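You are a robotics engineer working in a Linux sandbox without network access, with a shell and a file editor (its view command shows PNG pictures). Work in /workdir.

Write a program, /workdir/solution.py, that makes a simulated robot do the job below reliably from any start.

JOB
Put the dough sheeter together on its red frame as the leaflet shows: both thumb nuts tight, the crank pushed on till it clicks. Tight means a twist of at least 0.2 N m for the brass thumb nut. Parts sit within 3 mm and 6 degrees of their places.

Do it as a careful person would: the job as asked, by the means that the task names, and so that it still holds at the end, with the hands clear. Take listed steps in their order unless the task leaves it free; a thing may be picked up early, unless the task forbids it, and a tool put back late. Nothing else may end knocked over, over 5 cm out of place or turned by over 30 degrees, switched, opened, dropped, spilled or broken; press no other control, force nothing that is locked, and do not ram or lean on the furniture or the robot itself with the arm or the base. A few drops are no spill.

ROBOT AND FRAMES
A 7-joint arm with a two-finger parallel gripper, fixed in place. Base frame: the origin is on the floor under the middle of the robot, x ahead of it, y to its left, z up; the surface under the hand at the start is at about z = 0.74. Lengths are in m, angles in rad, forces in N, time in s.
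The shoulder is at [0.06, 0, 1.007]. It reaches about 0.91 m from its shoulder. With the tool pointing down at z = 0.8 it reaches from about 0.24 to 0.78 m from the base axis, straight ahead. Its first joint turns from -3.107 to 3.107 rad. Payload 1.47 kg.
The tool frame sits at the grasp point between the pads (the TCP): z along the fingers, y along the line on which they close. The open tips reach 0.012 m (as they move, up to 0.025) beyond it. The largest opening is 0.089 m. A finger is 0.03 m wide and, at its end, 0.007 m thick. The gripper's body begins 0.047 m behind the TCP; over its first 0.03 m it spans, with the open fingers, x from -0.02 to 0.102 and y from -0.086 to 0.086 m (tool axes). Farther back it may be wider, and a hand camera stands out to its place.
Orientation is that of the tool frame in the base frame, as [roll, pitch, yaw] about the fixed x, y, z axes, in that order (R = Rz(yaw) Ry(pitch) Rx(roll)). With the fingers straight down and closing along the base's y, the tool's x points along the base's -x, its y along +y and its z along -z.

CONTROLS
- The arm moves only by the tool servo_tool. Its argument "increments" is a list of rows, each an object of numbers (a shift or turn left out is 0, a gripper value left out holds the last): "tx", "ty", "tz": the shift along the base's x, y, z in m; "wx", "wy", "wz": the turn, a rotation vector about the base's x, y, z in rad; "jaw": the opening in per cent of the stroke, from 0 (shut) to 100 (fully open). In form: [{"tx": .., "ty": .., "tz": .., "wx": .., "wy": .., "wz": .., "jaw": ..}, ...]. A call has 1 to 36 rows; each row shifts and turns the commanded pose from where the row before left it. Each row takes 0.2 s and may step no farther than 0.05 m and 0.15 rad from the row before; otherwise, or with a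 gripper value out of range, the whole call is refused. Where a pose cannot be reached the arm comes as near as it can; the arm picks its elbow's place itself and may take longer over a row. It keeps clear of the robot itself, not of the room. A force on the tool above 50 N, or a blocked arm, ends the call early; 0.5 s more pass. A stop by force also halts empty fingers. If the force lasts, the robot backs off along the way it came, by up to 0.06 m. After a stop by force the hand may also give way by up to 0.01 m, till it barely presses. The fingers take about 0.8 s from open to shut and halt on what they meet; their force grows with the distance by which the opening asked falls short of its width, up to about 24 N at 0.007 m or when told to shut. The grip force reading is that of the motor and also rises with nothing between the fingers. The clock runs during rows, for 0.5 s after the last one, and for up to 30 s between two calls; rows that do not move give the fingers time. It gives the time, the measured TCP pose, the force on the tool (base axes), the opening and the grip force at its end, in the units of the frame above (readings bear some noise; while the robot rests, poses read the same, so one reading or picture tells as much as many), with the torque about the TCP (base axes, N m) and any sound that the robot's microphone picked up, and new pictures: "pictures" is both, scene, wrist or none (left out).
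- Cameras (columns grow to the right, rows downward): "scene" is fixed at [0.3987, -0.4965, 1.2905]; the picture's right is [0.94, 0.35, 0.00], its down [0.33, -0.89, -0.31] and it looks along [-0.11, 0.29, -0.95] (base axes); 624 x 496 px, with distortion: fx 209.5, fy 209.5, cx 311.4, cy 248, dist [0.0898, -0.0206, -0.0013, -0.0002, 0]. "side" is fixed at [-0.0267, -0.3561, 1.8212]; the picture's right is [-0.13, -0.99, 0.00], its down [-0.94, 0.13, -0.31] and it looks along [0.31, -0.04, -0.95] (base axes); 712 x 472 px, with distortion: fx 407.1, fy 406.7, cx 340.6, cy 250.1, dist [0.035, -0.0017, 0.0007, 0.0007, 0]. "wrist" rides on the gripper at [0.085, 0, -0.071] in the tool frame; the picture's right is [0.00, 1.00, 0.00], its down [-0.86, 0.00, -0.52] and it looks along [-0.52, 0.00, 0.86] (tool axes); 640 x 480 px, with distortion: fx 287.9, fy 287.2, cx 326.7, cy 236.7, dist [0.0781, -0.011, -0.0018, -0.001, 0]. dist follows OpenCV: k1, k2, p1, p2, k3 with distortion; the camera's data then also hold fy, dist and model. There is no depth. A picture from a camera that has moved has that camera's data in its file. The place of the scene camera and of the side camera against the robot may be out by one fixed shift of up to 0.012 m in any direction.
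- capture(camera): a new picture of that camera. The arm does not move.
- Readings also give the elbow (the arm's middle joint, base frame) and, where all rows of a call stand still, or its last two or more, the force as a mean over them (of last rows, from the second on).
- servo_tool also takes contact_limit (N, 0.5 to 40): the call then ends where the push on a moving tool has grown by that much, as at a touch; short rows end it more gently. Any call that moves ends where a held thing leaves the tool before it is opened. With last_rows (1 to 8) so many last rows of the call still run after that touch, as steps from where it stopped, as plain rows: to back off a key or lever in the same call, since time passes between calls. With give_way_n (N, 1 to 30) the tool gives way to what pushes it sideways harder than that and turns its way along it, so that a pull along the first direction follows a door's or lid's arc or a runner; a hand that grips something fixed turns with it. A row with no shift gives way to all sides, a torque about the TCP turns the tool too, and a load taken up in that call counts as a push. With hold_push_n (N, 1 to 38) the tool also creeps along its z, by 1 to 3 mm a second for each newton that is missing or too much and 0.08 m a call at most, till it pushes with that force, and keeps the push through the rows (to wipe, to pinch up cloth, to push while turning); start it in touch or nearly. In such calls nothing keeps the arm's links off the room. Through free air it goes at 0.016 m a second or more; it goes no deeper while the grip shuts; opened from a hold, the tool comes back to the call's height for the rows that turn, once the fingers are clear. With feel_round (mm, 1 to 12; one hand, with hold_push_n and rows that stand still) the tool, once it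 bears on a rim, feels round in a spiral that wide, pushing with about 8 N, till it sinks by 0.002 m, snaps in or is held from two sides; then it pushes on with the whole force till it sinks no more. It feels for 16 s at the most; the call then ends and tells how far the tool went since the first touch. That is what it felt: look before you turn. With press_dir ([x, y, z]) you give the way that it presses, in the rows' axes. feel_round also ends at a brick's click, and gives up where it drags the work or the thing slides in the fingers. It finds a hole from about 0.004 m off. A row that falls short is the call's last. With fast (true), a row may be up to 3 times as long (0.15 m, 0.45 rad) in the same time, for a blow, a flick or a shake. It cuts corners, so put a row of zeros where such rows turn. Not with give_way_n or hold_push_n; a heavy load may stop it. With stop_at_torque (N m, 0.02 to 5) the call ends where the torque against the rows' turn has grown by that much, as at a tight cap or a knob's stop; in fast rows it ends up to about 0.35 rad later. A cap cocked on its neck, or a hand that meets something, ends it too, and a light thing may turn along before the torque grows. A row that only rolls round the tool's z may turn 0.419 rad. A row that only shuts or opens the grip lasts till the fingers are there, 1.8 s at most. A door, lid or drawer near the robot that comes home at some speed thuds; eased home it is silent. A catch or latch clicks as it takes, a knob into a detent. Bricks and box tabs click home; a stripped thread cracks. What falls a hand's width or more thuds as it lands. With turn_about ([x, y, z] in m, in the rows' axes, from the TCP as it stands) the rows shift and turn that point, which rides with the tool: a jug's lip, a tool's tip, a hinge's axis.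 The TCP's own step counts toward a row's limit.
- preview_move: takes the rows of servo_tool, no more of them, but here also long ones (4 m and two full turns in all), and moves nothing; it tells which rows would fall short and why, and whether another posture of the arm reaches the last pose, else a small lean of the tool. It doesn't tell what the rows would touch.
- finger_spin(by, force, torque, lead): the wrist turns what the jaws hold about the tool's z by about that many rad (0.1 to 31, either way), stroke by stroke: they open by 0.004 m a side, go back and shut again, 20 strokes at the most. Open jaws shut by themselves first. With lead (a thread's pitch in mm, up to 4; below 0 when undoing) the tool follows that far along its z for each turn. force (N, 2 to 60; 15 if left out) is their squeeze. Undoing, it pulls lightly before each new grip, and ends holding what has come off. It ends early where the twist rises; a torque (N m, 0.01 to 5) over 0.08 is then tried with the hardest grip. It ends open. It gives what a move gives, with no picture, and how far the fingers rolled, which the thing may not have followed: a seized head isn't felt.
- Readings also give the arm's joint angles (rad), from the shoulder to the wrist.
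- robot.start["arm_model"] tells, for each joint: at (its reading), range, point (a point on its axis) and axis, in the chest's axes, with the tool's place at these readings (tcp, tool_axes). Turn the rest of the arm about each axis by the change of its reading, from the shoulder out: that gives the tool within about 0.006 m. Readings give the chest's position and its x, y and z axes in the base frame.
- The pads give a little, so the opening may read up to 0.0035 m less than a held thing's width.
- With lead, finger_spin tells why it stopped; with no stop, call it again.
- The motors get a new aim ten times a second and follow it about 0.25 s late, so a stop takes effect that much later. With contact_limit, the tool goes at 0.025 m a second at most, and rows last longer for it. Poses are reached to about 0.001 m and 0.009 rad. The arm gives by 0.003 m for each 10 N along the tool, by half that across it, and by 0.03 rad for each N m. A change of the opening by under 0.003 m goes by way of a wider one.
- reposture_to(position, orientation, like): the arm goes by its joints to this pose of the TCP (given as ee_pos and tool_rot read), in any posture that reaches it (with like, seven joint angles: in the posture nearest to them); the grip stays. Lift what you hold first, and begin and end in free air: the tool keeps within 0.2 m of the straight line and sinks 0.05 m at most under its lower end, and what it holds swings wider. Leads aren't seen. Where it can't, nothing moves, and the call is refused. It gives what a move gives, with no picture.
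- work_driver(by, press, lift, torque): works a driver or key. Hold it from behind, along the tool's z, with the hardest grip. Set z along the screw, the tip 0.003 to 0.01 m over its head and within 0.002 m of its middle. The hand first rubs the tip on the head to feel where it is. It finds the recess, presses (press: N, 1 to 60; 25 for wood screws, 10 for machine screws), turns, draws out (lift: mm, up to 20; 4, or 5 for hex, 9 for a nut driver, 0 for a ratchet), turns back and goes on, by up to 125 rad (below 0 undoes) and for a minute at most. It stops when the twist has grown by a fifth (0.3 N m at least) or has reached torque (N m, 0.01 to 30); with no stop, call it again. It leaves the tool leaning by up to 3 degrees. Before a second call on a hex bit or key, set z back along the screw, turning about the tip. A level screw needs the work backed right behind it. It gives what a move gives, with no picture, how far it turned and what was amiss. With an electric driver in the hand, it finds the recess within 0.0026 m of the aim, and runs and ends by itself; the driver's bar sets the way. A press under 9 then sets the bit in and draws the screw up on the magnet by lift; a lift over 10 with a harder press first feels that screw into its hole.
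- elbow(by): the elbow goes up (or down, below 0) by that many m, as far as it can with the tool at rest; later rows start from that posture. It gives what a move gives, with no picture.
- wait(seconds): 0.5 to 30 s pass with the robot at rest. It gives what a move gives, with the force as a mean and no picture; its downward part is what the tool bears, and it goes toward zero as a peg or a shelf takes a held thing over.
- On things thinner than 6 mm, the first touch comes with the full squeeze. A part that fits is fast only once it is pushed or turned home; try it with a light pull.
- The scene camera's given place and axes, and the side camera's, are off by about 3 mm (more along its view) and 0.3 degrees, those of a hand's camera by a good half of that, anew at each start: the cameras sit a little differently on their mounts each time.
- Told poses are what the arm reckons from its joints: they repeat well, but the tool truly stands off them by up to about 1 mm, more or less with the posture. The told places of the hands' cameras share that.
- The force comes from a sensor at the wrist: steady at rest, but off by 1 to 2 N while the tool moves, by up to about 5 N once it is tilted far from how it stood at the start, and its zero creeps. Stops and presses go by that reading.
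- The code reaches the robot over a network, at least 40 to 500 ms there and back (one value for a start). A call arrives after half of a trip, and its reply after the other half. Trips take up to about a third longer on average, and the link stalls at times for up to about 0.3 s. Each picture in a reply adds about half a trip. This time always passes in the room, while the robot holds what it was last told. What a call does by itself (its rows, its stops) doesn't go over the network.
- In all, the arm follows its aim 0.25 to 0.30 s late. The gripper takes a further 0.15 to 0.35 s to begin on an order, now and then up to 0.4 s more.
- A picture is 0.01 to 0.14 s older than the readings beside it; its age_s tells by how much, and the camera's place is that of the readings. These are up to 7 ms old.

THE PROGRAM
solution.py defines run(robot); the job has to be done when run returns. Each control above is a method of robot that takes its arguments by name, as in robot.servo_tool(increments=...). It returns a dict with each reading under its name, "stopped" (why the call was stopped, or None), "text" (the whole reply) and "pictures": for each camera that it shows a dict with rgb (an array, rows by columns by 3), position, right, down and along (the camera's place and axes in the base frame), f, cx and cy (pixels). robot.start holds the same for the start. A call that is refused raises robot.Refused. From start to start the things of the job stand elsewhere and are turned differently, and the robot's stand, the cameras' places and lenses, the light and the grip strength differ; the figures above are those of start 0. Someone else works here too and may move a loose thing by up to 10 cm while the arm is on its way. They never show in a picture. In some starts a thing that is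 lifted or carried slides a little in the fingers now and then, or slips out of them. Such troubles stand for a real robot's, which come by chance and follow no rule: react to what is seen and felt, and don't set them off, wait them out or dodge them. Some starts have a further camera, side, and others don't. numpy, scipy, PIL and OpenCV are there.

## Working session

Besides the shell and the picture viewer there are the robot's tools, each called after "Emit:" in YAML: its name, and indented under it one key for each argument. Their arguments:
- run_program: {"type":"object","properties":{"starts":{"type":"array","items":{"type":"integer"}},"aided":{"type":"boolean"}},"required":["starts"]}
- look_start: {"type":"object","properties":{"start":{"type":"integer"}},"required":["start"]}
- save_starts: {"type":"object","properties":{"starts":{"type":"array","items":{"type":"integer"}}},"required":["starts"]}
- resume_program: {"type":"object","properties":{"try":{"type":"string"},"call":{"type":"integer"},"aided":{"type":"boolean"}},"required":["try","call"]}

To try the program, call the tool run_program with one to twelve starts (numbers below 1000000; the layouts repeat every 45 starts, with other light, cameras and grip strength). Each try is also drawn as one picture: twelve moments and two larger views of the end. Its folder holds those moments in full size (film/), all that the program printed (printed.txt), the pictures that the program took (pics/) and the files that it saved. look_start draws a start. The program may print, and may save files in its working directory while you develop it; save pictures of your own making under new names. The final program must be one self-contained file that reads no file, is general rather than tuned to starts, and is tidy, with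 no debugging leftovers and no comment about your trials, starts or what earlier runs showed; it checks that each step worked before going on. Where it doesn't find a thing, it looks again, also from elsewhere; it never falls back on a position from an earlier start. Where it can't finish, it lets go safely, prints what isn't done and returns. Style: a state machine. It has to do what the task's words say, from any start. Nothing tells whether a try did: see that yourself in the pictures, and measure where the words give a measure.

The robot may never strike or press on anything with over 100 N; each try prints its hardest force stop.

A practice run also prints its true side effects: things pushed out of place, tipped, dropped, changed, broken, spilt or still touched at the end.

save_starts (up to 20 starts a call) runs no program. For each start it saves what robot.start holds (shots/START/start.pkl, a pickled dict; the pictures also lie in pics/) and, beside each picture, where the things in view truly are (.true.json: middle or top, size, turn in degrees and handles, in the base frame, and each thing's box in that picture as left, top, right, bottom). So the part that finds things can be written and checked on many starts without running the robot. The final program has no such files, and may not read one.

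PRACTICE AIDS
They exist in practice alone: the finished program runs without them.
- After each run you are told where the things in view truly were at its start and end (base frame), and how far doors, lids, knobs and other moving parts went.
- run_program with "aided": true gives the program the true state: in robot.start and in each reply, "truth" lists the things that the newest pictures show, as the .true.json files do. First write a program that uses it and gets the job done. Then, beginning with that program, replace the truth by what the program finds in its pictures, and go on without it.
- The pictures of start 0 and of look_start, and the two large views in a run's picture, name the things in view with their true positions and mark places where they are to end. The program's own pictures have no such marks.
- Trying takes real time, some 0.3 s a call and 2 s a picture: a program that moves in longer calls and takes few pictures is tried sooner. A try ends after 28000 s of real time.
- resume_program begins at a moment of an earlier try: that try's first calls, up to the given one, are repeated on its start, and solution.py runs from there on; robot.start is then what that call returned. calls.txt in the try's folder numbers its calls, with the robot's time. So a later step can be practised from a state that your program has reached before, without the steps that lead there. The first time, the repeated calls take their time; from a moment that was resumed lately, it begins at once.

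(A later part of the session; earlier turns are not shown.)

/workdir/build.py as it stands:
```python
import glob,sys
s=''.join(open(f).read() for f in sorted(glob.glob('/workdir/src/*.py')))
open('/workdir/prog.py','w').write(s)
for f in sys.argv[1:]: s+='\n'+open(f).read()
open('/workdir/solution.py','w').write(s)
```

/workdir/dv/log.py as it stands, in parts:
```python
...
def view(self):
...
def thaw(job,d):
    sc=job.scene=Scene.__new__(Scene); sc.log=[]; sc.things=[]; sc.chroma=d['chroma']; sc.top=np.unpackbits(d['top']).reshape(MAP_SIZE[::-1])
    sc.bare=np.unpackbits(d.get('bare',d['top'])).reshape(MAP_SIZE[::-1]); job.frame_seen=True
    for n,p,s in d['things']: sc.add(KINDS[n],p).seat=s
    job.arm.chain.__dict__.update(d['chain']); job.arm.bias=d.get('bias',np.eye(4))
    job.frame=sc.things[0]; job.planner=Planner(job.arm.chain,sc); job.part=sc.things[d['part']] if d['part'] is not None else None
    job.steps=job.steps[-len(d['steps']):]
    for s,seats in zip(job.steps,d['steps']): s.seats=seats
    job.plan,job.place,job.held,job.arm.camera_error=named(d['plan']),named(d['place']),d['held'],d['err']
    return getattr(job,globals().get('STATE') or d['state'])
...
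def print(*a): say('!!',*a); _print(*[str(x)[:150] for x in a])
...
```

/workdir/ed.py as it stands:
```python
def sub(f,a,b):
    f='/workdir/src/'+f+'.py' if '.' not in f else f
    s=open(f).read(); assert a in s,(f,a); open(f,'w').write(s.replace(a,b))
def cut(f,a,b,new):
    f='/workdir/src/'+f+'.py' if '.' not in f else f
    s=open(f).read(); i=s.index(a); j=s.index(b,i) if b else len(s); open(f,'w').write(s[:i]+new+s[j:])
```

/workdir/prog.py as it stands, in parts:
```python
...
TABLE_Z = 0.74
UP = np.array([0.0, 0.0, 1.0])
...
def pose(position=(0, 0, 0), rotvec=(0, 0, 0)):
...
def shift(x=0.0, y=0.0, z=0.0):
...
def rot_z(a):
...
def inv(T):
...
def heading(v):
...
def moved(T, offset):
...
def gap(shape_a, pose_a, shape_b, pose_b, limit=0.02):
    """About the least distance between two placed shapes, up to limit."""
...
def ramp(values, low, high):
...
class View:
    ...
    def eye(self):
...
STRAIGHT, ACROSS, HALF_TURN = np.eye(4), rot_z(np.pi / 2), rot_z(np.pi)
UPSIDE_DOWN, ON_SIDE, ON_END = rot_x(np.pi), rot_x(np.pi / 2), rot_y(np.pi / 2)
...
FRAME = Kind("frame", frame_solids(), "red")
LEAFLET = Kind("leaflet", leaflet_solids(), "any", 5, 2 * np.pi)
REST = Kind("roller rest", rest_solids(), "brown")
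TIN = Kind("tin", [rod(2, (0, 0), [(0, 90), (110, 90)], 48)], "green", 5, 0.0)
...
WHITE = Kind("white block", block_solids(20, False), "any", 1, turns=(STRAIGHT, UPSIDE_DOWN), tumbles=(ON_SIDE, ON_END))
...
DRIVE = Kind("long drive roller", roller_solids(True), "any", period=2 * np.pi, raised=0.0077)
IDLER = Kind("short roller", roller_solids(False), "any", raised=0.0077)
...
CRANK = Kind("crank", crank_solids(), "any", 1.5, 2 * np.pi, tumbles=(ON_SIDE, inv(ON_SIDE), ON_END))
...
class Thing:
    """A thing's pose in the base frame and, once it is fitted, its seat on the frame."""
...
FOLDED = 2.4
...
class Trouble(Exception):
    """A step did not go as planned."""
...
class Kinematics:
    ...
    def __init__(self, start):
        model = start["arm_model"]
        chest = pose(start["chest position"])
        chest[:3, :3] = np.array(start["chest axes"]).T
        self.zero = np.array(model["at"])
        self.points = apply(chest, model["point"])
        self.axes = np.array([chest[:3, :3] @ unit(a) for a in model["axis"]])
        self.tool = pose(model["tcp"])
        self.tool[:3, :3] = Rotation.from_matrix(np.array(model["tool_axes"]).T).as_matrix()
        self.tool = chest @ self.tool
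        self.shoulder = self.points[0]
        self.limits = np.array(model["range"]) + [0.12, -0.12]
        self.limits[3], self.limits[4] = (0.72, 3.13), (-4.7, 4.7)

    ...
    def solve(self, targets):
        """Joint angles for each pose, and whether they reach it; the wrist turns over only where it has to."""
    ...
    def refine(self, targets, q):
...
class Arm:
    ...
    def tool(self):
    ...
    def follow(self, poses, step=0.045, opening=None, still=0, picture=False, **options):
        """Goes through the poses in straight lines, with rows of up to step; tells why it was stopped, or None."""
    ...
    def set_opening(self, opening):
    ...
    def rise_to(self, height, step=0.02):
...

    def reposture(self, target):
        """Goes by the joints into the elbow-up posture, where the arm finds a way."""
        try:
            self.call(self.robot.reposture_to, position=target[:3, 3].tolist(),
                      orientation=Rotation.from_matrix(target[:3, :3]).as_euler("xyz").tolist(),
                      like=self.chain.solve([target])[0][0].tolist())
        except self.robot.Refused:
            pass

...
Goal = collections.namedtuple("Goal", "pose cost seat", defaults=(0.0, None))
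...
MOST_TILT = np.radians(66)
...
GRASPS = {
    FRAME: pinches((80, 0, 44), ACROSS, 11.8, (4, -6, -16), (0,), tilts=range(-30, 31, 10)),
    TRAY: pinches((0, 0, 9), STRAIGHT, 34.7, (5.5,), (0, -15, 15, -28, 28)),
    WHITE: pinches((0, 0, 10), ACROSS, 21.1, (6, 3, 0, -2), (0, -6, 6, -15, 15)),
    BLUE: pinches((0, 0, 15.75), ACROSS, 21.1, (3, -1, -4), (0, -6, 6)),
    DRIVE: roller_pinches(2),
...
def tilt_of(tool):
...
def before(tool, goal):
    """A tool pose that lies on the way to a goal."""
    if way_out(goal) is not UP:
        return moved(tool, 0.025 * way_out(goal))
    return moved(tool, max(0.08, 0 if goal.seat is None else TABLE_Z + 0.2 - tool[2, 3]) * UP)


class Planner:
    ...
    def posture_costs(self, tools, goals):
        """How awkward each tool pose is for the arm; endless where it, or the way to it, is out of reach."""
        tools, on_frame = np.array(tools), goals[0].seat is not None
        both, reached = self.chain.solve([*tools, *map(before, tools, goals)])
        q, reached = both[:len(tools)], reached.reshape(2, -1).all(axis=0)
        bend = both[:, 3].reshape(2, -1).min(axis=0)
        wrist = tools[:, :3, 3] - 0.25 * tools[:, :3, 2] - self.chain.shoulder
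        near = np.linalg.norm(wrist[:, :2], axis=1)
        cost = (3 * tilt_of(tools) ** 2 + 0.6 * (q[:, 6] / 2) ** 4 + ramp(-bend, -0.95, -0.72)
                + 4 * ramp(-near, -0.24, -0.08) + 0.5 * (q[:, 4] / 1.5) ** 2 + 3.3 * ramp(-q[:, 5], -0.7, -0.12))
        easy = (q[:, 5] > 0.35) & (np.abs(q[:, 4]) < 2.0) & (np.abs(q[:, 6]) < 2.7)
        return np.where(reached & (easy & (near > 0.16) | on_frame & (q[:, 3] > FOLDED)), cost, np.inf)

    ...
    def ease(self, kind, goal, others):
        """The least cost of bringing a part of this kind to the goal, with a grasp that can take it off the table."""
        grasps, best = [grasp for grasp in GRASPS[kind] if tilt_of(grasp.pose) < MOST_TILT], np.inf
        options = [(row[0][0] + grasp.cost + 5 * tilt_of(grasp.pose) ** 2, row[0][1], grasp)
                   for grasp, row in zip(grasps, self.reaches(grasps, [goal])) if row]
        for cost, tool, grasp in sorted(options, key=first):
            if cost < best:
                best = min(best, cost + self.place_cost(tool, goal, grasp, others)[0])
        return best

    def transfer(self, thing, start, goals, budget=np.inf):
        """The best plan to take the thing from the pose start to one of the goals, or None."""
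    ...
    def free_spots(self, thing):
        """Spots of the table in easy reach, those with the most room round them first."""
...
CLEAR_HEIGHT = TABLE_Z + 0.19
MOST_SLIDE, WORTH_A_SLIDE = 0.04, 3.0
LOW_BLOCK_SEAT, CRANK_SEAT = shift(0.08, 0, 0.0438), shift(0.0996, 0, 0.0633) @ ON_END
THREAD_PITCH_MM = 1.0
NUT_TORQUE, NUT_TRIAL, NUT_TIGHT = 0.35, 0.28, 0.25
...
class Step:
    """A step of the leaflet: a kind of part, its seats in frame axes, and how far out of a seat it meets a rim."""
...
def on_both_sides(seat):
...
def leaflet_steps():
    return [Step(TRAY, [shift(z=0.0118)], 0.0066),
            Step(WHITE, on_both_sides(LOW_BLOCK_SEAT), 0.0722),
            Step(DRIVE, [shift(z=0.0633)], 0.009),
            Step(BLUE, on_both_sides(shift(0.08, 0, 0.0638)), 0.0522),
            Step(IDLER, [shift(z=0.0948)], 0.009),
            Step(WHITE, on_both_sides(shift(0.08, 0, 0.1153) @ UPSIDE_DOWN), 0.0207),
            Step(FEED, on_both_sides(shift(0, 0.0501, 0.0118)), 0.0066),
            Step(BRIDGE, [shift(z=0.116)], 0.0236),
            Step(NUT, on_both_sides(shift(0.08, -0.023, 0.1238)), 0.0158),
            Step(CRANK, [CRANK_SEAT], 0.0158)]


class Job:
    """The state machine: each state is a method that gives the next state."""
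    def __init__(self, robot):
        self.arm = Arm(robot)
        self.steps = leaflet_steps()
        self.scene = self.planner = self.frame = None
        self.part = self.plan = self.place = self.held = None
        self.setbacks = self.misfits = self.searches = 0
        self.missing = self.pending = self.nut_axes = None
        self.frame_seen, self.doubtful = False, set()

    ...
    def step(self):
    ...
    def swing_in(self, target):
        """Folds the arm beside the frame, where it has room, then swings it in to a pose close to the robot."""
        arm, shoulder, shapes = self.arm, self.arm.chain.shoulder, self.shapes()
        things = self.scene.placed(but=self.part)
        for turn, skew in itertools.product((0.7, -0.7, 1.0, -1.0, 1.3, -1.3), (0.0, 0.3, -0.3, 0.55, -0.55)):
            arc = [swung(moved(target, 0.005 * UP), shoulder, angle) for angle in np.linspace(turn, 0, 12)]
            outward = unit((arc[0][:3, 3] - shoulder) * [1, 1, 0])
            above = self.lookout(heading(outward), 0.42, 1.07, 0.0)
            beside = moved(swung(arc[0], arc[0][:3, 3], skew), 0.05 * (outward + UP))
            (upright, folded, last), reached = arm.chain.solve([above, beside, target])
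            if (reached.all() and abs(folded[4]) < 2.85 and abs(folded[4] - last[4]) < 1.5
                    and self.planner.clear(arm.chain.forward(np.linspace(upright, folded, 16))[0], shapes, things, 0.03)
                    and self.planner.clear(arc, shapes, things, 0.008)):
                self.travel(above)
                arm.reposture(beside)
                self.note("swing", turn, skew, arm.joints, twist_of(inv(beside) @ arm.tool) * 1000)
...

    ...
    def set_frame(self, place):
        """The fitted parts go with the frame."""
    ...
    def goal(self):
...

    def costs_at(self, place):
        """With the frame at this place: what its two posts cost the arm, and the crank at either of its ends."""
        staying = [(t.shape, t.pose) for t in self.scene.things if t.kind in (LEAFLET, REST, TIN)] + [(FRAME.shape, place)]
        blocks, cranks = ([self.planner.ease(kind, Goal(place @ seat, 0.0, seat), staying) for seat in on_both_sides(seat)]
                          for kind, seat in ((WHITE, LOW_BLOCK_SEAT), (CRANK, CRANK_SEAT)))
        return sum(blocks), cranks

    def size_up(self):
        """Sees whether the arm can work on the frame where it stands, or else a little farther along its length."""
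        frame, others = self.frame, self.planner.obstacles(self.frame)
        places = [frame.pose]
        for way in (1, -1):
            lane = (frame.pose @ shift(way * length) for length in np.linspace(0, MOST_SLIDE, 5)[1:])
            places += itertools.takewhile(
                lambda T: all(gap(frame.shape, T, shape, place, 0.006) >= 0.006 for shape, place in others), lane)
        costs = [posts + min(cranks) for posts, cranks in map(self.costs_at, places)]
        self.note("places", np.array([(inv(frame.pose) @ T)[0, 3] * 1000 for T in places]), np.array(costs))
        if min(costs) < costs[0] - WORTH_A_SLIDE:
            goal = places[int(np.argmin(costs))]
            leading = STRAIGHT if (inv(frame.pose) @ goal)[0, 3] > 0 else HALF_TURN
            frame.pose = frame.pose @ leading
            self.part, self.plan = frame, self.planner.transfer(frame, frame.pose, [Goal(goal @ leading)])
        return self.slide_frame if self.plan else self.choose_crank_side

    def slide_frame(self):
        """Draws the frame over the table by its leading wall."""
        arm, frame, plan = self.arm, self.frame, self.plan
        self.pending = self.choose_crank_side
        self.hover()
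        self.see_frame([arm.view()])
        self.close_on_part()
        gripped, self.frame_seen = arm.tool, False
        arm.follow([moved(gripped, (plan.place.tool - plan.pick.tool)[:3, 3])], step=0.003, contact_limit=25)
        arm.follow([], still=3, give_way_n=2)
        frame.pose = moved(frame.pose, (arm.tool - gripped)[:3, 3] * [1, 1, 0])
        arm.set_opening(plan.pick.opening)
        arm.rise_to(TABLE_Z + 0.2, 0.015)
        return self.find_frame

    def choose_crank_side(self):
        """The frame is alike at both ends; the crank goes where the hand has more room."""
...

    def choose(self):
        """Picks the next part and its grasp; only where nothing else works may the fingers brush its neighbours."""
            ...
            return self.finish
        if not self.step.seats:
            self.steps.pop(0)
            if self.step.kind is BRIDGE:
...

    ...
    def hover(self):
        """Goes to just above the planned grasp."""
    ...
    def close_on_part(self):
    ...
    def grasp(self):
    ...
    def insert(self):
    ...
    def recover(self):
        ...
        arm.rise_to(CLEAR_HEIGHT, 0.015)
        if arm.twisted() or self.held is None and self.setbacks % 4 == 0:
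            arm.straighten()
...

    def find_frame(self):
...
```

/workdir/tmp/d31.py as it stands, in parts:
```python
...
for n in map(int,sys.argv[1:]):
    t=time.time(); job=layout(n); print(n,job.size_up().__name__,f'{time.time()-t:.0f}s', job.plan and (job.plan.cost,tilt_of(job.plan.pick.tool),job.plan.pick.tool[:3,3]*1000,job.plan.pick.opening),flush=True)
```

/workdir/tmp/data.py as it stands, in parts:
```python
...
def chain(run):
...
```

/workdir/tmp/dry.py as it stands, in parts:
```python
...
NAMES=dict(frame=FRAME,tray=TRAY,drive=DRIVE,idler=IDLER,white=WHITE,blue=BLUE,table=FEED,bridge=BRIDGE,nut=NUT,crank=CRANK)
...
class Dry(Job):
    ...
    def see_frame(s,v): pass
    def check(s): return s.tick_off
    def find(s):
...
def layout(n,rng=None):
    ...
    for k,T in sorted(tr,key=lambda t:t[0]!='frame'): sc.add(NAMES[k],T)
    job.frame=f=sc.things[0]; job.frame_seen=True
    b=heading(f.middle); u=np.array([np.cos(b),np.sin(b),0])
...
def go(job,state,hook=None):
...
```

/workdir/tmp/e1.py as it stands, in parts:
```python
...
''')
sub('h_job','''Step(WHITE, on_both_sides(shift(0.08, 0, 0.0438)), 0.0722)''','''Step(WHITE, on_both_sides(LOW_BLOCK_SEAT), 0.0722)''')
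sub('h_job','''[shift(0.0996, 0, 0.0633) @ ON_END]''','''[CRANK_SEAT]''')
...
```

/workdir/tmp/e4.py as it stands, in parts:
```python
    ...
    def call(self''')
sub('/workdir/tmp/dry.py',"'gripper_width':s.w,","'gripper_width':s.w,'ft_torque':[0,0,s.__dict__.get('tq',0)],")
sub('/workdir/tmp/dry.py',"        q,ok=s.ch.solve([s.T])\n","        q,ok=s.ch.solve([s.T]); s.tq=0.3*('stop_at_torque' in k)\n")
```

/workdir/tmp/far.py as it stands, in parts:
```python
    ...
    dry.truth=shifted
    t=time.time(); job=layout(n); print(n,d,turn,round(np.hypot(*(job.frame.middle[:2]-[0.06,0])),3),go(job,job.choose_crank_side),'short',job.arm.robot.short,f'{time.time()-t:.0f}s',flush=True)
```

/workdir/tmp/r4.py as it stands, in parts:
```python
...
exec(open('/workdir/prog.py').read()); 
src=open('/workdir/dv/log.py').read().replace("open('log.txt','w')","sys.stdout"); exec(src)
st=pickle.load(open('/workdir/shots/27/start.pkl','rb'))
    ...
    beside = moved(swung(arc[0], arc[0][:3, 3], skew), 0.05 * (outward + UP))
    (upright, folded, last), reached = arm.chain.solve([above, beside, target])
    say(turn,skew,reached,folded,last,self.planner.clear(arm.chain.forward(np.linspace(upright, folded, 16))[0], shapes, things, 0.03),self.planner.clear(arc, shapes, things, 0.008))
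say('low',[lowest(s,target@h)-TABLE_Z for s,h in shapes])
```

View /workdir/runs/046_start27/film.png

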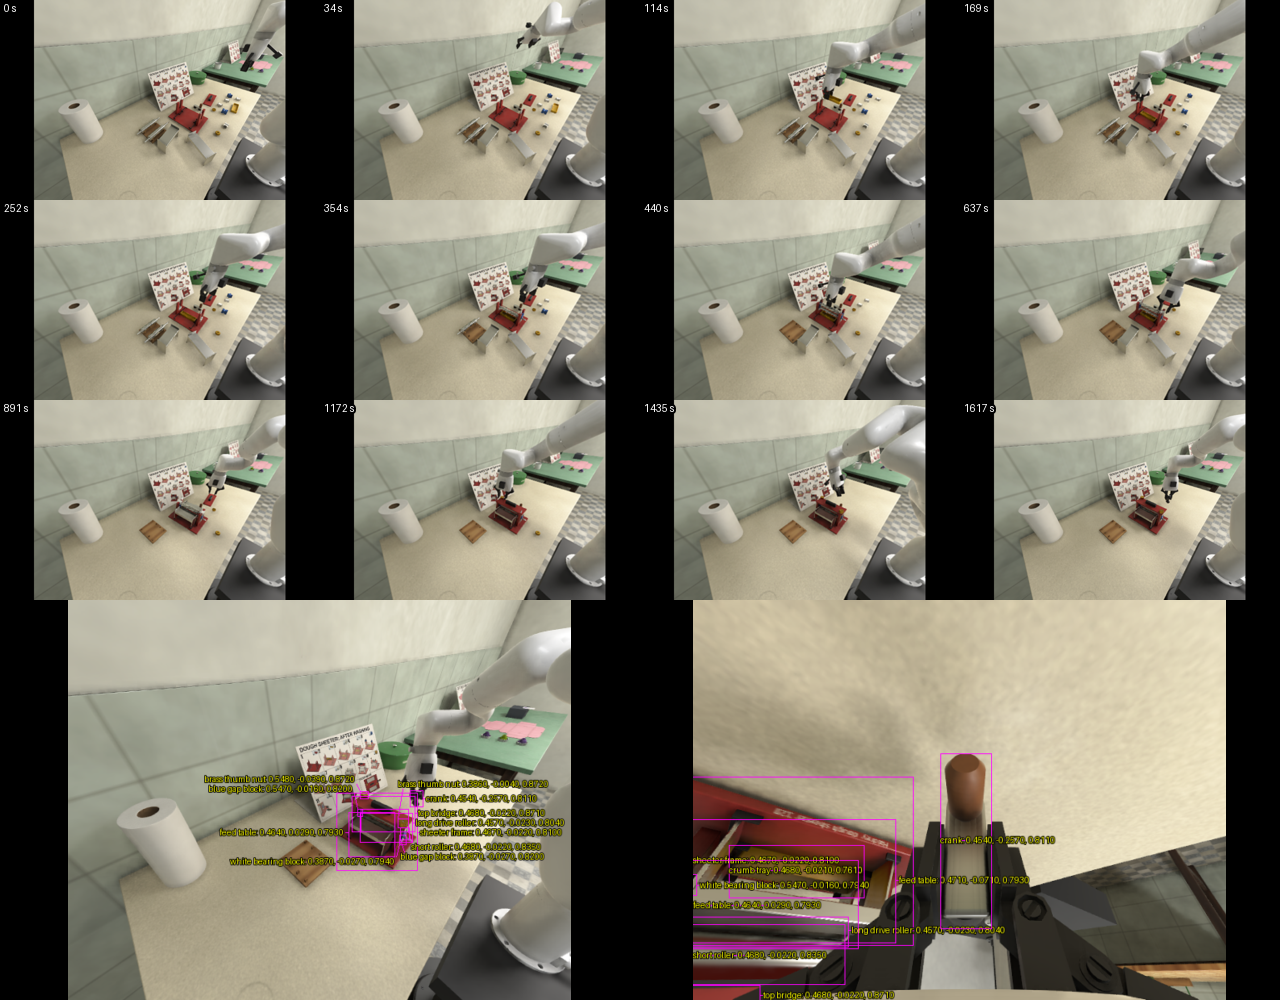

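```bash
cd /workdir; cat > tmp/e2.py <<'E'
import sys; sys.path.insert(0,'/workdir')
from ed import *
cut('h_job','    def costs_at(self, place):','    def choose(self):','''    def costs_at(self, place):
        """With the frame at this place: what its two posts cost the arm, and the crank at either of its ends."""
        staying = [(t.shape, t.pose) for t in self.scene.things if t.kind in FIXTURES] + [(FRAME.shape, place)]
        posts, cranks = ([self.planner.ease(kind, Goal(place @ end, 0.0, end), staying) for end in on_both_sides(seat)]
                         for kind, seat in ((WHITE, TOP_BLOCK_SEAT), (CRANK, CRANK_SEAT)))
        return sum(posts), cranks

    def in_the_way(self, place, things):
        return [t for t in things if t is not self.frame and gap(FRAME.shape, place, t.shape, t.pose, 0.008) < 0.008]

    def better_place(self, budget):
        """The best place for the frame a little way along its length, if the work there costs under the budget."""
        best, home = None, (inv(self.frame.pose) @ self.first_place)[0, 3]
        for length in np.linspace(-MOST_SLIDE, MOST_SLIDE, 9):
            place = self.frame.pose @ shift(home + length)
            things = self.in_the_way(place, self.scene.things)
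            if not any(thing.kind in (*FIXTURES, DRIVE, IDLER) for thing in things):
                posts, cranks = self.costs_at(place)
                if posts + min(cranks) + len(things) < budget:
                    best, budget = place, posts + min(cranks) + len(things)
        return best

    def size_up(self):
        """Has the frame slid where the arm reaches it badly; the crank goes to the end where the hand has more room."""
        posts, cranks = self.costs_at(self.frame.pose)
        place = self.better_place(posts + min(cranks) - WORTH_A_SLIDE) if self.setbacks < 5 else None
        self.note("sides", posts, np.array(cranks), place is not None and (inv(self.frame.pose) @ place)[0, 3] * 1000)
        if place is not None:
            return self.plan_slide(place)
        if cranks[1] < cranks[0]:
            self.frame.pose = self.frame.pose @ HALF_TURN
        self.sized_up = True
        return self.choose

    def plan_slide(self, place):
        """Plans to set aside a part that lies in the frame's way, or else the slide itself."""
        frame, planner = self.frame, self.planner
        self.part = (self.in_the_way(place, self.scene.things) + [frame])[0]
        if self.part is frame:
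            leading = STRAIGHT if (inv(frame.pose) @ place)[0, 3] > 0 else HALF_TURN
            frame.pose, goals = frame.pose @ leading, [place @ leading]
        else:
            asides = [Thing(self.part.kind, shift(*spot[:2]) @ self.part.lying) for spot in planner.free_spots(self.part)]
            goals = [aside.pose for aside in asides if not self.in_the_way(place, [aside])]
        self.plan = goals and planner.transfer(self.part, self.part.pose, [Goal(goal) for goal in goals])
        if not self.plan:
            raise Trouble("the hand finds no way to bring the frame into reach")
        return self.slide_frame if self.part is frame else self.approach

    def slide_frame(self):
        """Draws the frame over the table by its leading wall; the second pull makes up for the arm's give."""
        arm, frame, plan = self.arm, self.frame, self.plan
        self.hover()
        self.see_frame([arm.view()])
        self.close_on_part()
        gripped, self.frame_seen = arm.tool, False
        target = moved(gripped, (plan.place.tool - plan.pick.tool)[:3, 3])
        arm.follow([target], step=0.003, contact_limit=25) or arm.follow([target], step=0.002, contact_limit=20)
        arm.follow([], still=3, give_way_n=2)
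        way = (arm.tool - gripped)[:3, 3] * [1, 1, 0]
        frame.pose = moved(frame.pose, way)
        arm.set_opening(plan.pick.opening)
        arm.rise_to(TABLE_Z + 0.2, 0.015)
        if np.linalg.norm(way) < 0.004:
            raise Trouble("the frame does not slide")
        return self.find_frame

''')
sub('h_job','''        arm.follow([target], step=0.003, contact_limit=25) or arm.follow([target], step=0.002, contact_limit=20)
''','''        if not arm.follow([target], step=0.003, contact_limit=25):
            arm.follow([target], step=0.002, contact_limit=20)
''')
sub('h_job','''        self.searches = 0
        return self.size_up''','''        self.searches, self.first_place = 0, self.frame.pose
        return self.size_up''')
sub('h_job','''        if not self.step.seats:
            self.steps.pop(0)''','''        if not self.sized_up:
            return self.size_up
        if not self.step.seats:
            self.steps.pop(0)''')
sub('h_job','''        self.missing = self.pending = self.nut_axes = None
        self.frame_seen, self.doubtful = False, set()''','''        self.missing = self.pending = self.nut_axes = self.first_place = None
        self.frame_seen, self.sized_up, self.doubtful = False, False, set()''')
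sub('h_job','Step(WHITE, on_both_sides(LOW_BLOCK_SEAT), 0.0722)','Step(WHITE, on_both_sides(shift(0.08, 0, 0.0438)), 0.0722)')
sub('h_job','on_both_sides(shift(0.08, 0, 0.1153) @ UPSIDE_DOWN)','on_both_sides(TOP_BLOCK_SEAT)')
sub('h_job','''MOST_SLIDE, WORTH_A_SLIDE = 0.04, 3.0
LOW_BLOCK_SEAT, CRANK_SEAT = shift(0.08, 0, 0.0438), shift''','''MOST_SLIDE, WORTH_A_SLIDE = 0.04, 3.0
FIXTURES = (LEAFLET, REST, TIN)
TOP_BLOCK_SEAT, CRANK_SEAT = shift(0.08, 0, 0.1153) @ UPSIDE_DOWN, shift''')
sub('h_job','self.held is None and self.setbacks % 4 == 0','self.held is None and self.setbacks in (4, 8)')
sub('g_plan','''[grasp for grasp in GRASPS[kind] if tilt_of(grasp.pose) < MOST_TILT], np.inf
        options = [(row[0][0] + grasp.cost + 5 * tilt_of(grasp.pose) ** 2, row[0][1], grasp)''','''[grasp for grasp in GRASPS[kind] if tilt_of(lying @ grasp.pose) < MOST_TILT], np.inf
        options = [(row[0][0] + grasp.cost + 5 * tilt_of(lying @ grasp.pose) ** 2, row[0][1], grasp)''')
sub('g_plan','''        grasps, best = [grasp for''','''        lying = min(kind.usual, key=lambda T: -T[2, 2] * goal.pose[2, 2])
        grasps, best = [grasp for''')
sub('f_arm','(0.72, 3.13)','(0.6, 3.13)')
sub('g_plan','+ ramp(-bend, -0.95, -0.72)','+ 1.5 * ramp(-bend, -0.95, -0.6)')
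sub('g_plan','''        return np.where(reached & (easy & (near > 0.16) | on_frame & (q[:, 3] > FOLDED)), cost, np.inf)''','''        easy &= (near > 0.16) & (on_frame | (bend > 0.72))
        return np.where(reached & (easy | on_frame & (q[:, 3] > FOLDED)), cost, np.inf)''')
sub('g_plan','''    return moved(tool, max(0.08, 0 if goal.seat is None else TABLE_Z + 0.2 - tool[2, 3]) * UP)''','''    return moved(tool, (0.08 if goal.seat is None else max(0.07, TABLE_Z + 0.19 - tool[2, 3])) * UP)''')
sub('h_job','''            (upright, folded, last), reached = arm.chain.solve([above, beside, target])
            if (reached.all() and abs''','''            (upright, last), reached = arm.chain.solve([above, target])
            (folded,), folds = arm.chain.refine(beside[None], last + turn * np.eye(1, 7))
            if (reached.all() and folds.all() and abs''')
sub('h_job','arm.reposture(beside)','arm.reposture(beside, folded)')
sub('f_arm','''    def reposture(self, target):
        """Goes by the joints into the elbow-up posture, where the arm finds a way."""
''','''    def reposture(self, target, like=None):
        """Goes by the joints into the given posture, or else the elbow-up one, where the arm finds a way."""
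        like = self.chain.solve([target])[0][0] if like is None else like
''')
sub('f_arm','''                      orientation=Rotation.from_matrix(target[:3, :3]).as_euler("xyz").tolist(),
                      like=self.chain.solve([target])[0][0].tolist())''','''                      orientation=Rotation.from_matrix(target[:3, :3]).as_euler("xyz").tolist(), like=like.tolist())''')
sub('/workdir/dv/log.py','job.frame_seen=True','job.frame_seen=job.sized_up=True')
sub('/workdir/dv/log.py','job.frame=sc.things[0];','job.frame=sc.things[0]; job.first_place=job.frame.pose;')
sub('/workdir/tmp/dry.py','job.frame_seen=True','job.frame_seen=True; job.first_place=f.pose')
sub('/workdir/tmp/dry.py','job.choose_crank_side','job.size_up')
sub('/workdir/tmp/far.py','job.choose_crank_side','job.size_up')
sub('/workdir/tmp/dry.py','''    def check(s)''','''    def find_frame(s):
        s.msg.append(f'SLID{1000*np.linalg.norm((s.frame.pose-s.first_place)[:3,3]):.0f}'); s.set_frame(s.frame.pose); return s.recover
    def swing_in(s,t):
        s.msg.append('swing'); Job.swing_in(s,t)
    def check(s)''')
E
python3 tmp/e2.py; python3 build.py; cd tmp; export OMP_NUM_THREADS=1; python3 dry.py 29 27 7 > a.txt 2>&1 & python3 dry.py 30 24 18 >b.txt 2>&1; wait; cat a.txt b.txt; grep -h "swing" ../runs/*/log.txt | tail -12
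```

```text
29 18 SLID40 cru2.4/0/0 whi1.8/0/0 whi*7.2/30/30 whi2.9/10/10 lon0.7/0/12 blu0.8/10/10 blu4.3/10/10 sho0.0/0/0 whi2.5/20/20 whi3.6/0/0 fee0.9/0/0 fee1.1/0/0 top0.2/0/0 thu1.1/20/20 thu1.3/20/20 cra7.5/30/60 swing !the sheeter is put together short 0 86s
27 18 cru3.8/0/0 whi1.8/0/0 whi2.7/20/20 lon1.5/0/12 blu0.7/10/10 blu1.0/10/10 sho0.1/0/0 whi2.4/20/20 whi2.5/20/20 fee1.0/0/0 fee1.2/0/0 top0.3/0/0 thu0.2/10/10 thu1.0/10/10 cra*14.0/30/60 cra6.9/20/20 swing !the sheeter is put together short 0 69s
7 18 cru3.9/0/0 whi2.3/10/10 whi3.8/30/30 lon1.0/0/12 blu0.7/10/10 blu0.9/10/10 sho0.1/0/0 whi2.4/20/20 whi2.5/20/20 fee1.0/0/0 fee1.1/0/0 top0.3/0/0 thu0.2/10/10 thu0.9/10/10 cra10.9/50/40 swing !the sheeter is put together short 0 83s
30 18 SLID40 cru3.3/0/0 whi1.8/0/0 whi3.4/0/0 lon0.7/10/16 blu0.8/10/10 blu2.1/10/10 sho2.4/16/10 whi2.4/20/20 whi3.6/20/20 fee0.9/0/0 fee1.0/0/0 top1.2/10/10 thu0.4/10/10 thu1.0/10/10 cra7.4/30/60 swing !the sheeter is put together short 0 74s
24 18 SLID30 cru1.9/0/0 whi2.0/0/0 whi2.7/0/0 lon0.7/10/16 blu0.7/0/0 blu1.7/10/10 sho1.2/10/10 whi2.4/20/20 whi3.0/10/10 fee0.9/0/0 fee1.0/0/0 top*2.0/10/10 top0.9/0/0 thu0.1/0/0 thu1.0/10/10 cra*7.8/0/0 cra7.6/40/50 swing !the sheeter is put together short 0 73s
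18 18 cru3.8/0/0 whi1.6/0/0 whi3.7/30/30 lon0.8/0/12 blu0.8/10/10 blu1.3/20/20 sho0.4/0/0 whi2.4/20/20 whi2.7/0/0 fee0.9/0/0 fee1.2/0/0 top0.2/0/0 thu0.0/0/0 thu0.4/10/10 cra*12.1/10/10 cra10.2/40/50 swing !the sheeter is put together short 0 75s
   swing 0.7 -0.3 [ 0.36 -0.22  0.34  1.96  0.08  1.38 -0.07] [-189.42   17.09 -113.21 1153.98  261.42 2478.68]
   swing 0.7 -0.55 [ 0.9  -0.21  0.08  2.8  -1.66  0.64 -0.74] [ 0.32 -0.11  0.23 -1.47  1.34 -0.82]
   swing 0.7 0.0 [-0.16 -0.21  0.2   1.96  0.04  1.38 -0.03] [-186.17    7.21 -119.98 1204.57  186.75 2595.01]
   swing 0.7 -0.3 [ 0.24 -0.19  0.02  2.78 -1.78  0.6  -0.73] [ 0.54  1.05  0.46  1.61 -1.02  0.3 ]
   swing 0.7 0.0 [ 0.39 -0.21 -0.29  1.96 -0.06  1.38  0.05] [-183.67    6.89 -118.88 1206.63  192.9  2601.1 ]
   swing 0.7 -0.3 [ 0.39 -0.2  -0.29  1.95 -0.07  1.39  0.05] [-181.21   15.54 -121.25 1086.68  336.93 2329.64]
   swing 0.7 -0.55 [ 0.38 -0.12 -0.01  2.7  -1.45  0.78 -0.76] [ 0.39 -0.25 -0.36  1.18  1.62  0.31]
   swing 0.7 0.0 [ 1.84  0.21 -0.    2.38 -2.3   0.61  2.67] [-1.34  0.13 -0.35 -2.67  0.76  0.75]
   swing 0.7 0.0 [ 1.39  0.41  0.05  2.85 -0.01 -1.16 -0.03] [ 0.12  0.25  1.43 -2.98  0.8   1.17]
   swing 0.7 0.0 [ 0.4  -0.22  0.28  1.97  0.06  1.38 -0.06] [-160.08   -3.1  -147.87 1233.78  143.14 2660.18]
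   swing 0.7 -0.3 [ 0.68 -0.08  0.16  2.66 -1.93  0.5  -0.7 ] [ 0.16  0.01  1.38 -1.33  2.53  1.95]
   swing 0.7 0.0 [ 1.8   0.22  0.04  2.37 -2.31  0.61  2.67] [-0.8   0.38  0.7   3.08  3.05  2.16]
```

```bash
cd /workdir; python3 build.py; cp prog.py tmp/prog_stress.py; cat > tmp/stress2.py <<'E'
import dry
from dry import *
base=dry.truth
cases=eval(sys.argv[1])
rng=np.random.default_rng(int(sys.argv[2]))
for d,off in cases:
    n=int(rng.choice([1,2,3,7,9,11,14,16,18,21,22,27,28,31]))
    def shifted(n):
        tr=base(n); f=[T for k,T in tr if k=='frame'][0]; b=heading(f[:3,3]-[0.06,0,0])
        F=shift(0.06,0,f[2,3])@rot_z(b)@shift(d)@rot_z(np.radians(off)*rng.choice([-1,1]))
        L=shift(0.06,0,TABLE_Z)@rot_z(b)@shift(d+0.15)
        out=[('frame',F)]; sh=np.zeros(3)
        rest=[(k,T) for k,T in tr if k!='frame']
        def bad(k,T,lst): return gap(NAMES[k].shape,T,LEAFLET.shape,L,0.06)<0.06 or any(gap(NAMES[k].shape,T,NAMES[j].shape,U,0.03)<(0.02 if j=='frame' else 0.012) for j,U in lst)
        R=[(k,T) for k,T in rest if k in('drive','idler')]; others=[(k,T) for k,T in rest if k not in('drive','idler')]
        s=np.zeros(3)
        while any(gap(NAMES[k].shape,moved(T,s),FRAME.shape,F,0.07)<0.06 or gap(NAMES[k].shape,moved(T,s),LEAFLET.shape,L,0.08)<0.08 or not 0.35<np.hypot(*(T[:2,3]+s[:2]))<0.75 for k,T in R): s=np.r_[rng.uniform(-.25,.25,2),0]
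        out+=[(k,moved(T,s)) for k,T in R]
        for k,T in others:
            U=T
            while bad(k,U,out) or any(np.hypot(*(U[:2,3]-V[:2,3]))<0.11 for j,V in out[1:3]) or not(0.35<U[0,3] and np.hypot(*U[:2,3])<0.83 and abs(U[1,3])<0.55): U=moved(T,np.r_[rng.uniform(-.3,.3,2),0])
            out.append((k,U))
        return out
    dry.truth=shifted
    t=time.time(); job=layout(n); print(n,d,off,go(job,job.size_up),'short',job.arm.robot.short,f'{time.time()-t:.0f}s',flush=True)
E
python3 build.py dv/log.py; cd tmp; OMP_NUM_THREADS=1 nohup nice -n 19 python3 stress2.py "[(0.40,0),(0.65,8),(0.40,15),(0.65,15),(0.40,30),(0.65,25),(0.40,45),(0.65,40),(0.40,60),(0.65,60),(0.40,90),(0.65,90),(0.44,0),(0.61,0),(0.44,20),(0.61,10),(0.44,40),(0.63,3),(0.38,5),(0.66,0),(0.55,45),(0.5,30)]" 1 > stress2.txt 2>&1 &
sleep 1; head -c 300 /workdir/solution.py
```

```text
"""Assembles the dough sheeter on its red frame, in the order of the leaflet."""
import collections
import functools
import itertools
import operator
import re

import cv2
import numpy as np
from scipy.spatial import ConvexHull
from scipy.spatial.transform import Rotation

MM = 0.001
TABLE_Z = 0.74
```

Emit:
run_program:
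  starts: [27,29,30]

```text
start 27: the program ran to its end; ended at 2216 s after 694 calls; force stops 0; side effects: sheeter crank is still touched; picture: runs/049_start27/film.png
truly, at the start (base frame, m): sheeter frame middle [0.467, -0.022, 0.81], turned -176.0 degrees; crumb tray middle [0.279, -0.37, 0.749], turned -81.0 degrees; long drive roller middle [0.522, 0.22, 0.763], turned 2.0 degrees; short roller middle [0.593, 0.233, 0.763], turned 2.0 degrees; white bearing block middle [0.302, -0.514, 0.75], turned 84.0 degrees; white bearing block middle [0.373, -0.327, 0.75], turned -91.0 degrees; blue gap block middle [0.366, -0.512, 0.756], turned -131.0 degrees; feed table middle [0.296, 0.141, 0.781], turned 162.0 degrees; white bearing block middle [0.26, -0.138, 0.75], turned 179.0 degrees; white bearing block middle [0.357, -0.428, 0.75], turned -70.0 degrees; blue gap block middle [0.316, -0.264, 0.756], turned -85.0 degrees; feed table middle [0.438, 0.218, 0.781], turned -82.0 degrees; top bridge middle [0.461, -0.351, 0.755], turned 100.0 degrees; brass thumb nut middle [0.271, -0.041, 0.748], turned -164.0 degrees; brass thumb nut middle [0.378, -0.236, 0.748], turned -5.0 degrees; crank middle [0.474, -0.165, 0.771], turned -178.0 degrees
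truly, at the end (base frame, m): sheeter frame middle [0.467, -0.022, 0.81], turned -176.0 degrees; crumb tray middle [0.468, -0.021, 0.761], turned 4.0 degrees; long drive roller middle [0.457, -0.023, 0.804], turned -86.0 degrees; short roller middle [0.467, -0.021, 0.835], turned -86.0 degrees; white bearing block middle [0.387, -0.027, 0.794], turned -176.0 degrees; white bearing block middle [0.388, -0.027, 0.845], turned -176.0 degrees; blue gap block middle [0.388, -0.027, 0.82], turned -176.0 degrees; feed table middle [0.47, -0.071, 0.793], turned 4.0 degrees; white bearing block middle [0.547, -0.016, 0.794], turned 4.0 degrees; white bearing block middle [0.547, -0.016, 0.845], turned -177.0 degrees; blue gap block middle [0.547, -0.016, 0.82], turned 4.0 degrees; feed table middle [0.464, 0.027, 0.793], turned -176.0 degrees; top bridge middle [0.467, -0.023, 0.871], turned -176.0 degrees; brass thumb nut middle [0.386, -0.004, 0.872], turned -131.0 degrees; brass thumb nut middle [0.548, -0.039, 0.872], turned -48.0 degrees; crank middle [0.121, -0.426, 1.055], turned -82.0 degrees
white block, carry: stopped in row 20: the held thing left the tool; the commanded pose is now the measured one
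feed table, carry: stopped in row 9: the held thing left the tool; the commanded pose is now the measured one
top bridge, approach: it is not where it was
crank, carry: stopped in row 14: the held thing left the tool; the commanded pose is now the measured one
crank, carry: the arm finds no way to fold
crank, carry: the arm finds no way to fold
crank, carry: the arm finds no way to fold
crank, carry: the arm finds no way to fold
crank, carry: the arm finds no way to fold
crank, carry: stopped in row 14: the held thing left the tool; the commanded pose is now the measured one
crank, carry: the arm finds no way to fold
left: [('crank', 1)]

start 29: the program ran to its end; ended at 1189 s after 334 calls; force stops 0; side effects: none; picture: runs/049_start29/film.png
truly, at the start (base frame, m): sheeter frame middle [0.709, 0.009, 0.81], turned -179.0 degrees; crumb tray middle [0.515, -0.212, 0.749], turned 92.0 degrees; long drive roller middle [0.63, 0.255, 0.763], turned -7.0 degrees; short roller middle [0.702, 0.257, 0.763], turned -7.0 degrees; white bearing block middle [0.575, -0.129, 0.75], turned -122.0 degrees; white bearing block middle [0.504, -0.308, 0.75], turned -65.0 degrees; blue gap block middle [0.519, 0.026, 0.756], turned 140.0 degrees; feed table middle [0.509, 0.179, 0.781], turned 10.0 degrees; white bearing block middle [0.819, -0.282, 0.75], turned -10.0 degrees; white bearing block middle [0.573, -0.419, 0.75], turned -64.0 degrees; blue gap block middle [0.481, -0.427, 0.756], turned 2.0 degrees; feed table middle [0.472, 0.355, 0.781], turned 164.0 degrees; top bridge middle [0.69, -0.233, 0.755], turned 89.0 degrees; brass thumb nut middle [0.698, -0.431, 0.748], turned 111.0 degrees; brass thumb nut middle [0.644, -0.501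, 0.748], turned -44.0 degrees; crank middle [0.577, -0.226, 0.771], turned 79.0 degrees
truly, at the end (base frame, m): sheeter frame middle [0.67, 0.007, 0.81], turned 179.0 degrees; crumb tray middle [0.671, 0.007, 0.761], turned 179.0 degrees; long drive roller middle [0.661, 0.006, 0.804], turned -91.0 degrees; short roller middle [0.671, 0.007, 0.835], turned -91.0 degrees; white bearing block middle [0.591, 0.008, 0.794], turned 179.0 degrees; white bearing block middle [0.59, 0.008, 0.845], turned -1.0 degrees; blue gap block middle [0.751, 0.005, 0.82], turned 179.0 degrees; feed table middle [0.67, -0.044, 0.793], turned 179.0 degrees; white bearing block middle [0.751, 0.005, 0.794], turned -1.0 degrees; white bearing block middle [0.751, 0.006, 0.845], turned -1.0 degrees; blue gap block middle [0.591, 0.008, 0.82], turned -1.0 degrees; feed table middle [0.671, 0.057, 0.793], turned 179.0 degrees; top bridge middle [0.671, 0.007, 0.871], turned 179.0 degrees; brass thumb nut middle [0.75, -0.018, 0.872], turned 110.0 degrees; brass thumb nut middle [0.591, 0.031, 0.872], turned 55.0 degrees; crank middle [0.541, 0.008, 0.783], turned 87.0 degrees
the sheeter is put together
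left: [('crank', 0)]

start 30: the program ran to its end; ended at 1407 s after 374 calls; force stops 0; side effects: none; picture: runs/049_start30/film.png
truly, at the start (base frame, m): sheeter frame middle [0.691, 0.155, 0.81], turned 12.0 degrees; crumb tray middle [0.46, 0.001, 0.749], turned 71.0 degrees; long drive roller middle [0.623, 0.424, 0.763], turned -16.0 degrees; short roller middle [0.695, 0.415, 0.763], turned -16.0 degrees; white bearing block middle [0.435, 0.244, 0.75], turned -170.0 degrees; white bearing block middle [0.562, -0.145, 0.75], turned -83.0 degrees; blue gap block middle [0.444, -0.193, 0.756], turned 141.0 degrees; feed table middle [0.488, 0.368, 0.781], turned 126.0 degrees; white bearing block middle [0.665, -0.337, 0.75], turned 177.0 degrees; white bearing block middle [0.52, -0.199, 0.75], turned -101.0 degrees; blue gap block middle [0.507, -0.334, 0.756], turned 176.0 degrees; feed table middle [0.468, 0.524, 0.781], turned 107.0 degrees; top bridge middle [0.76, -0.2, 0.755], turned -5.0 degrees; brass thumb nut middle [0.533, 0.011, 0.748], turned 121.0 degrees; brass thumb nut middle [0.427, -0.107, 0.748], turned 163.0 degrees; crank middle [0.568, -0.072, 0.771], turned 146.0 degrees
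truly, at the end (base frame, m): sheeter frame middle [0.654, 0.145, 0.81], turned 10.0 degrees; long drive roller middle [0.645, 0.144, 0.804], turned -79.0 degrees; short roller middle [0.655, 0.145, 0.835], turned 100.0 degrees; white bearing block middle [0.733, 0.16, 0.794], turned -170.0 degrees; white bearing block middle [0.734, 0.159, 0.845], turned -170.0 degrees; blue gap block middle [0.734, 0.159, 0.82], turned 10.0 degrees; feed table middle [0.664, 0.096, 0.793], turned 10.0 degrees; white bearing block middle [0.576, 0.131, 0.794], turned -170.0 degrees; white bearing block middle [0.576, 0.131, 0.845], turned 10.0 degrees; blue gap block middle [0.576, 0.131, 0.82], turned -170.0 degrees; feed table middle [0.645, 0.195, 0.793], turned -169.0 degrees; top bridge middle [0.654, 0.145, 0.871], turned 10.0 degrees; brass thumb nut middle [0.571, 0.154, 0.872], turned 110.0 degrees; brass thumb nut middle [0.737, 0.137, 0.872], turned -62.0 degrees; crank middle [0.527, 0.121, 0.783], turned -79.0 degrees
white block, carry: stopped in row 10: the held thing left the tool; the commanded pose is now the measured one
the sheeter is put together
left: [('crank', 0)]
```

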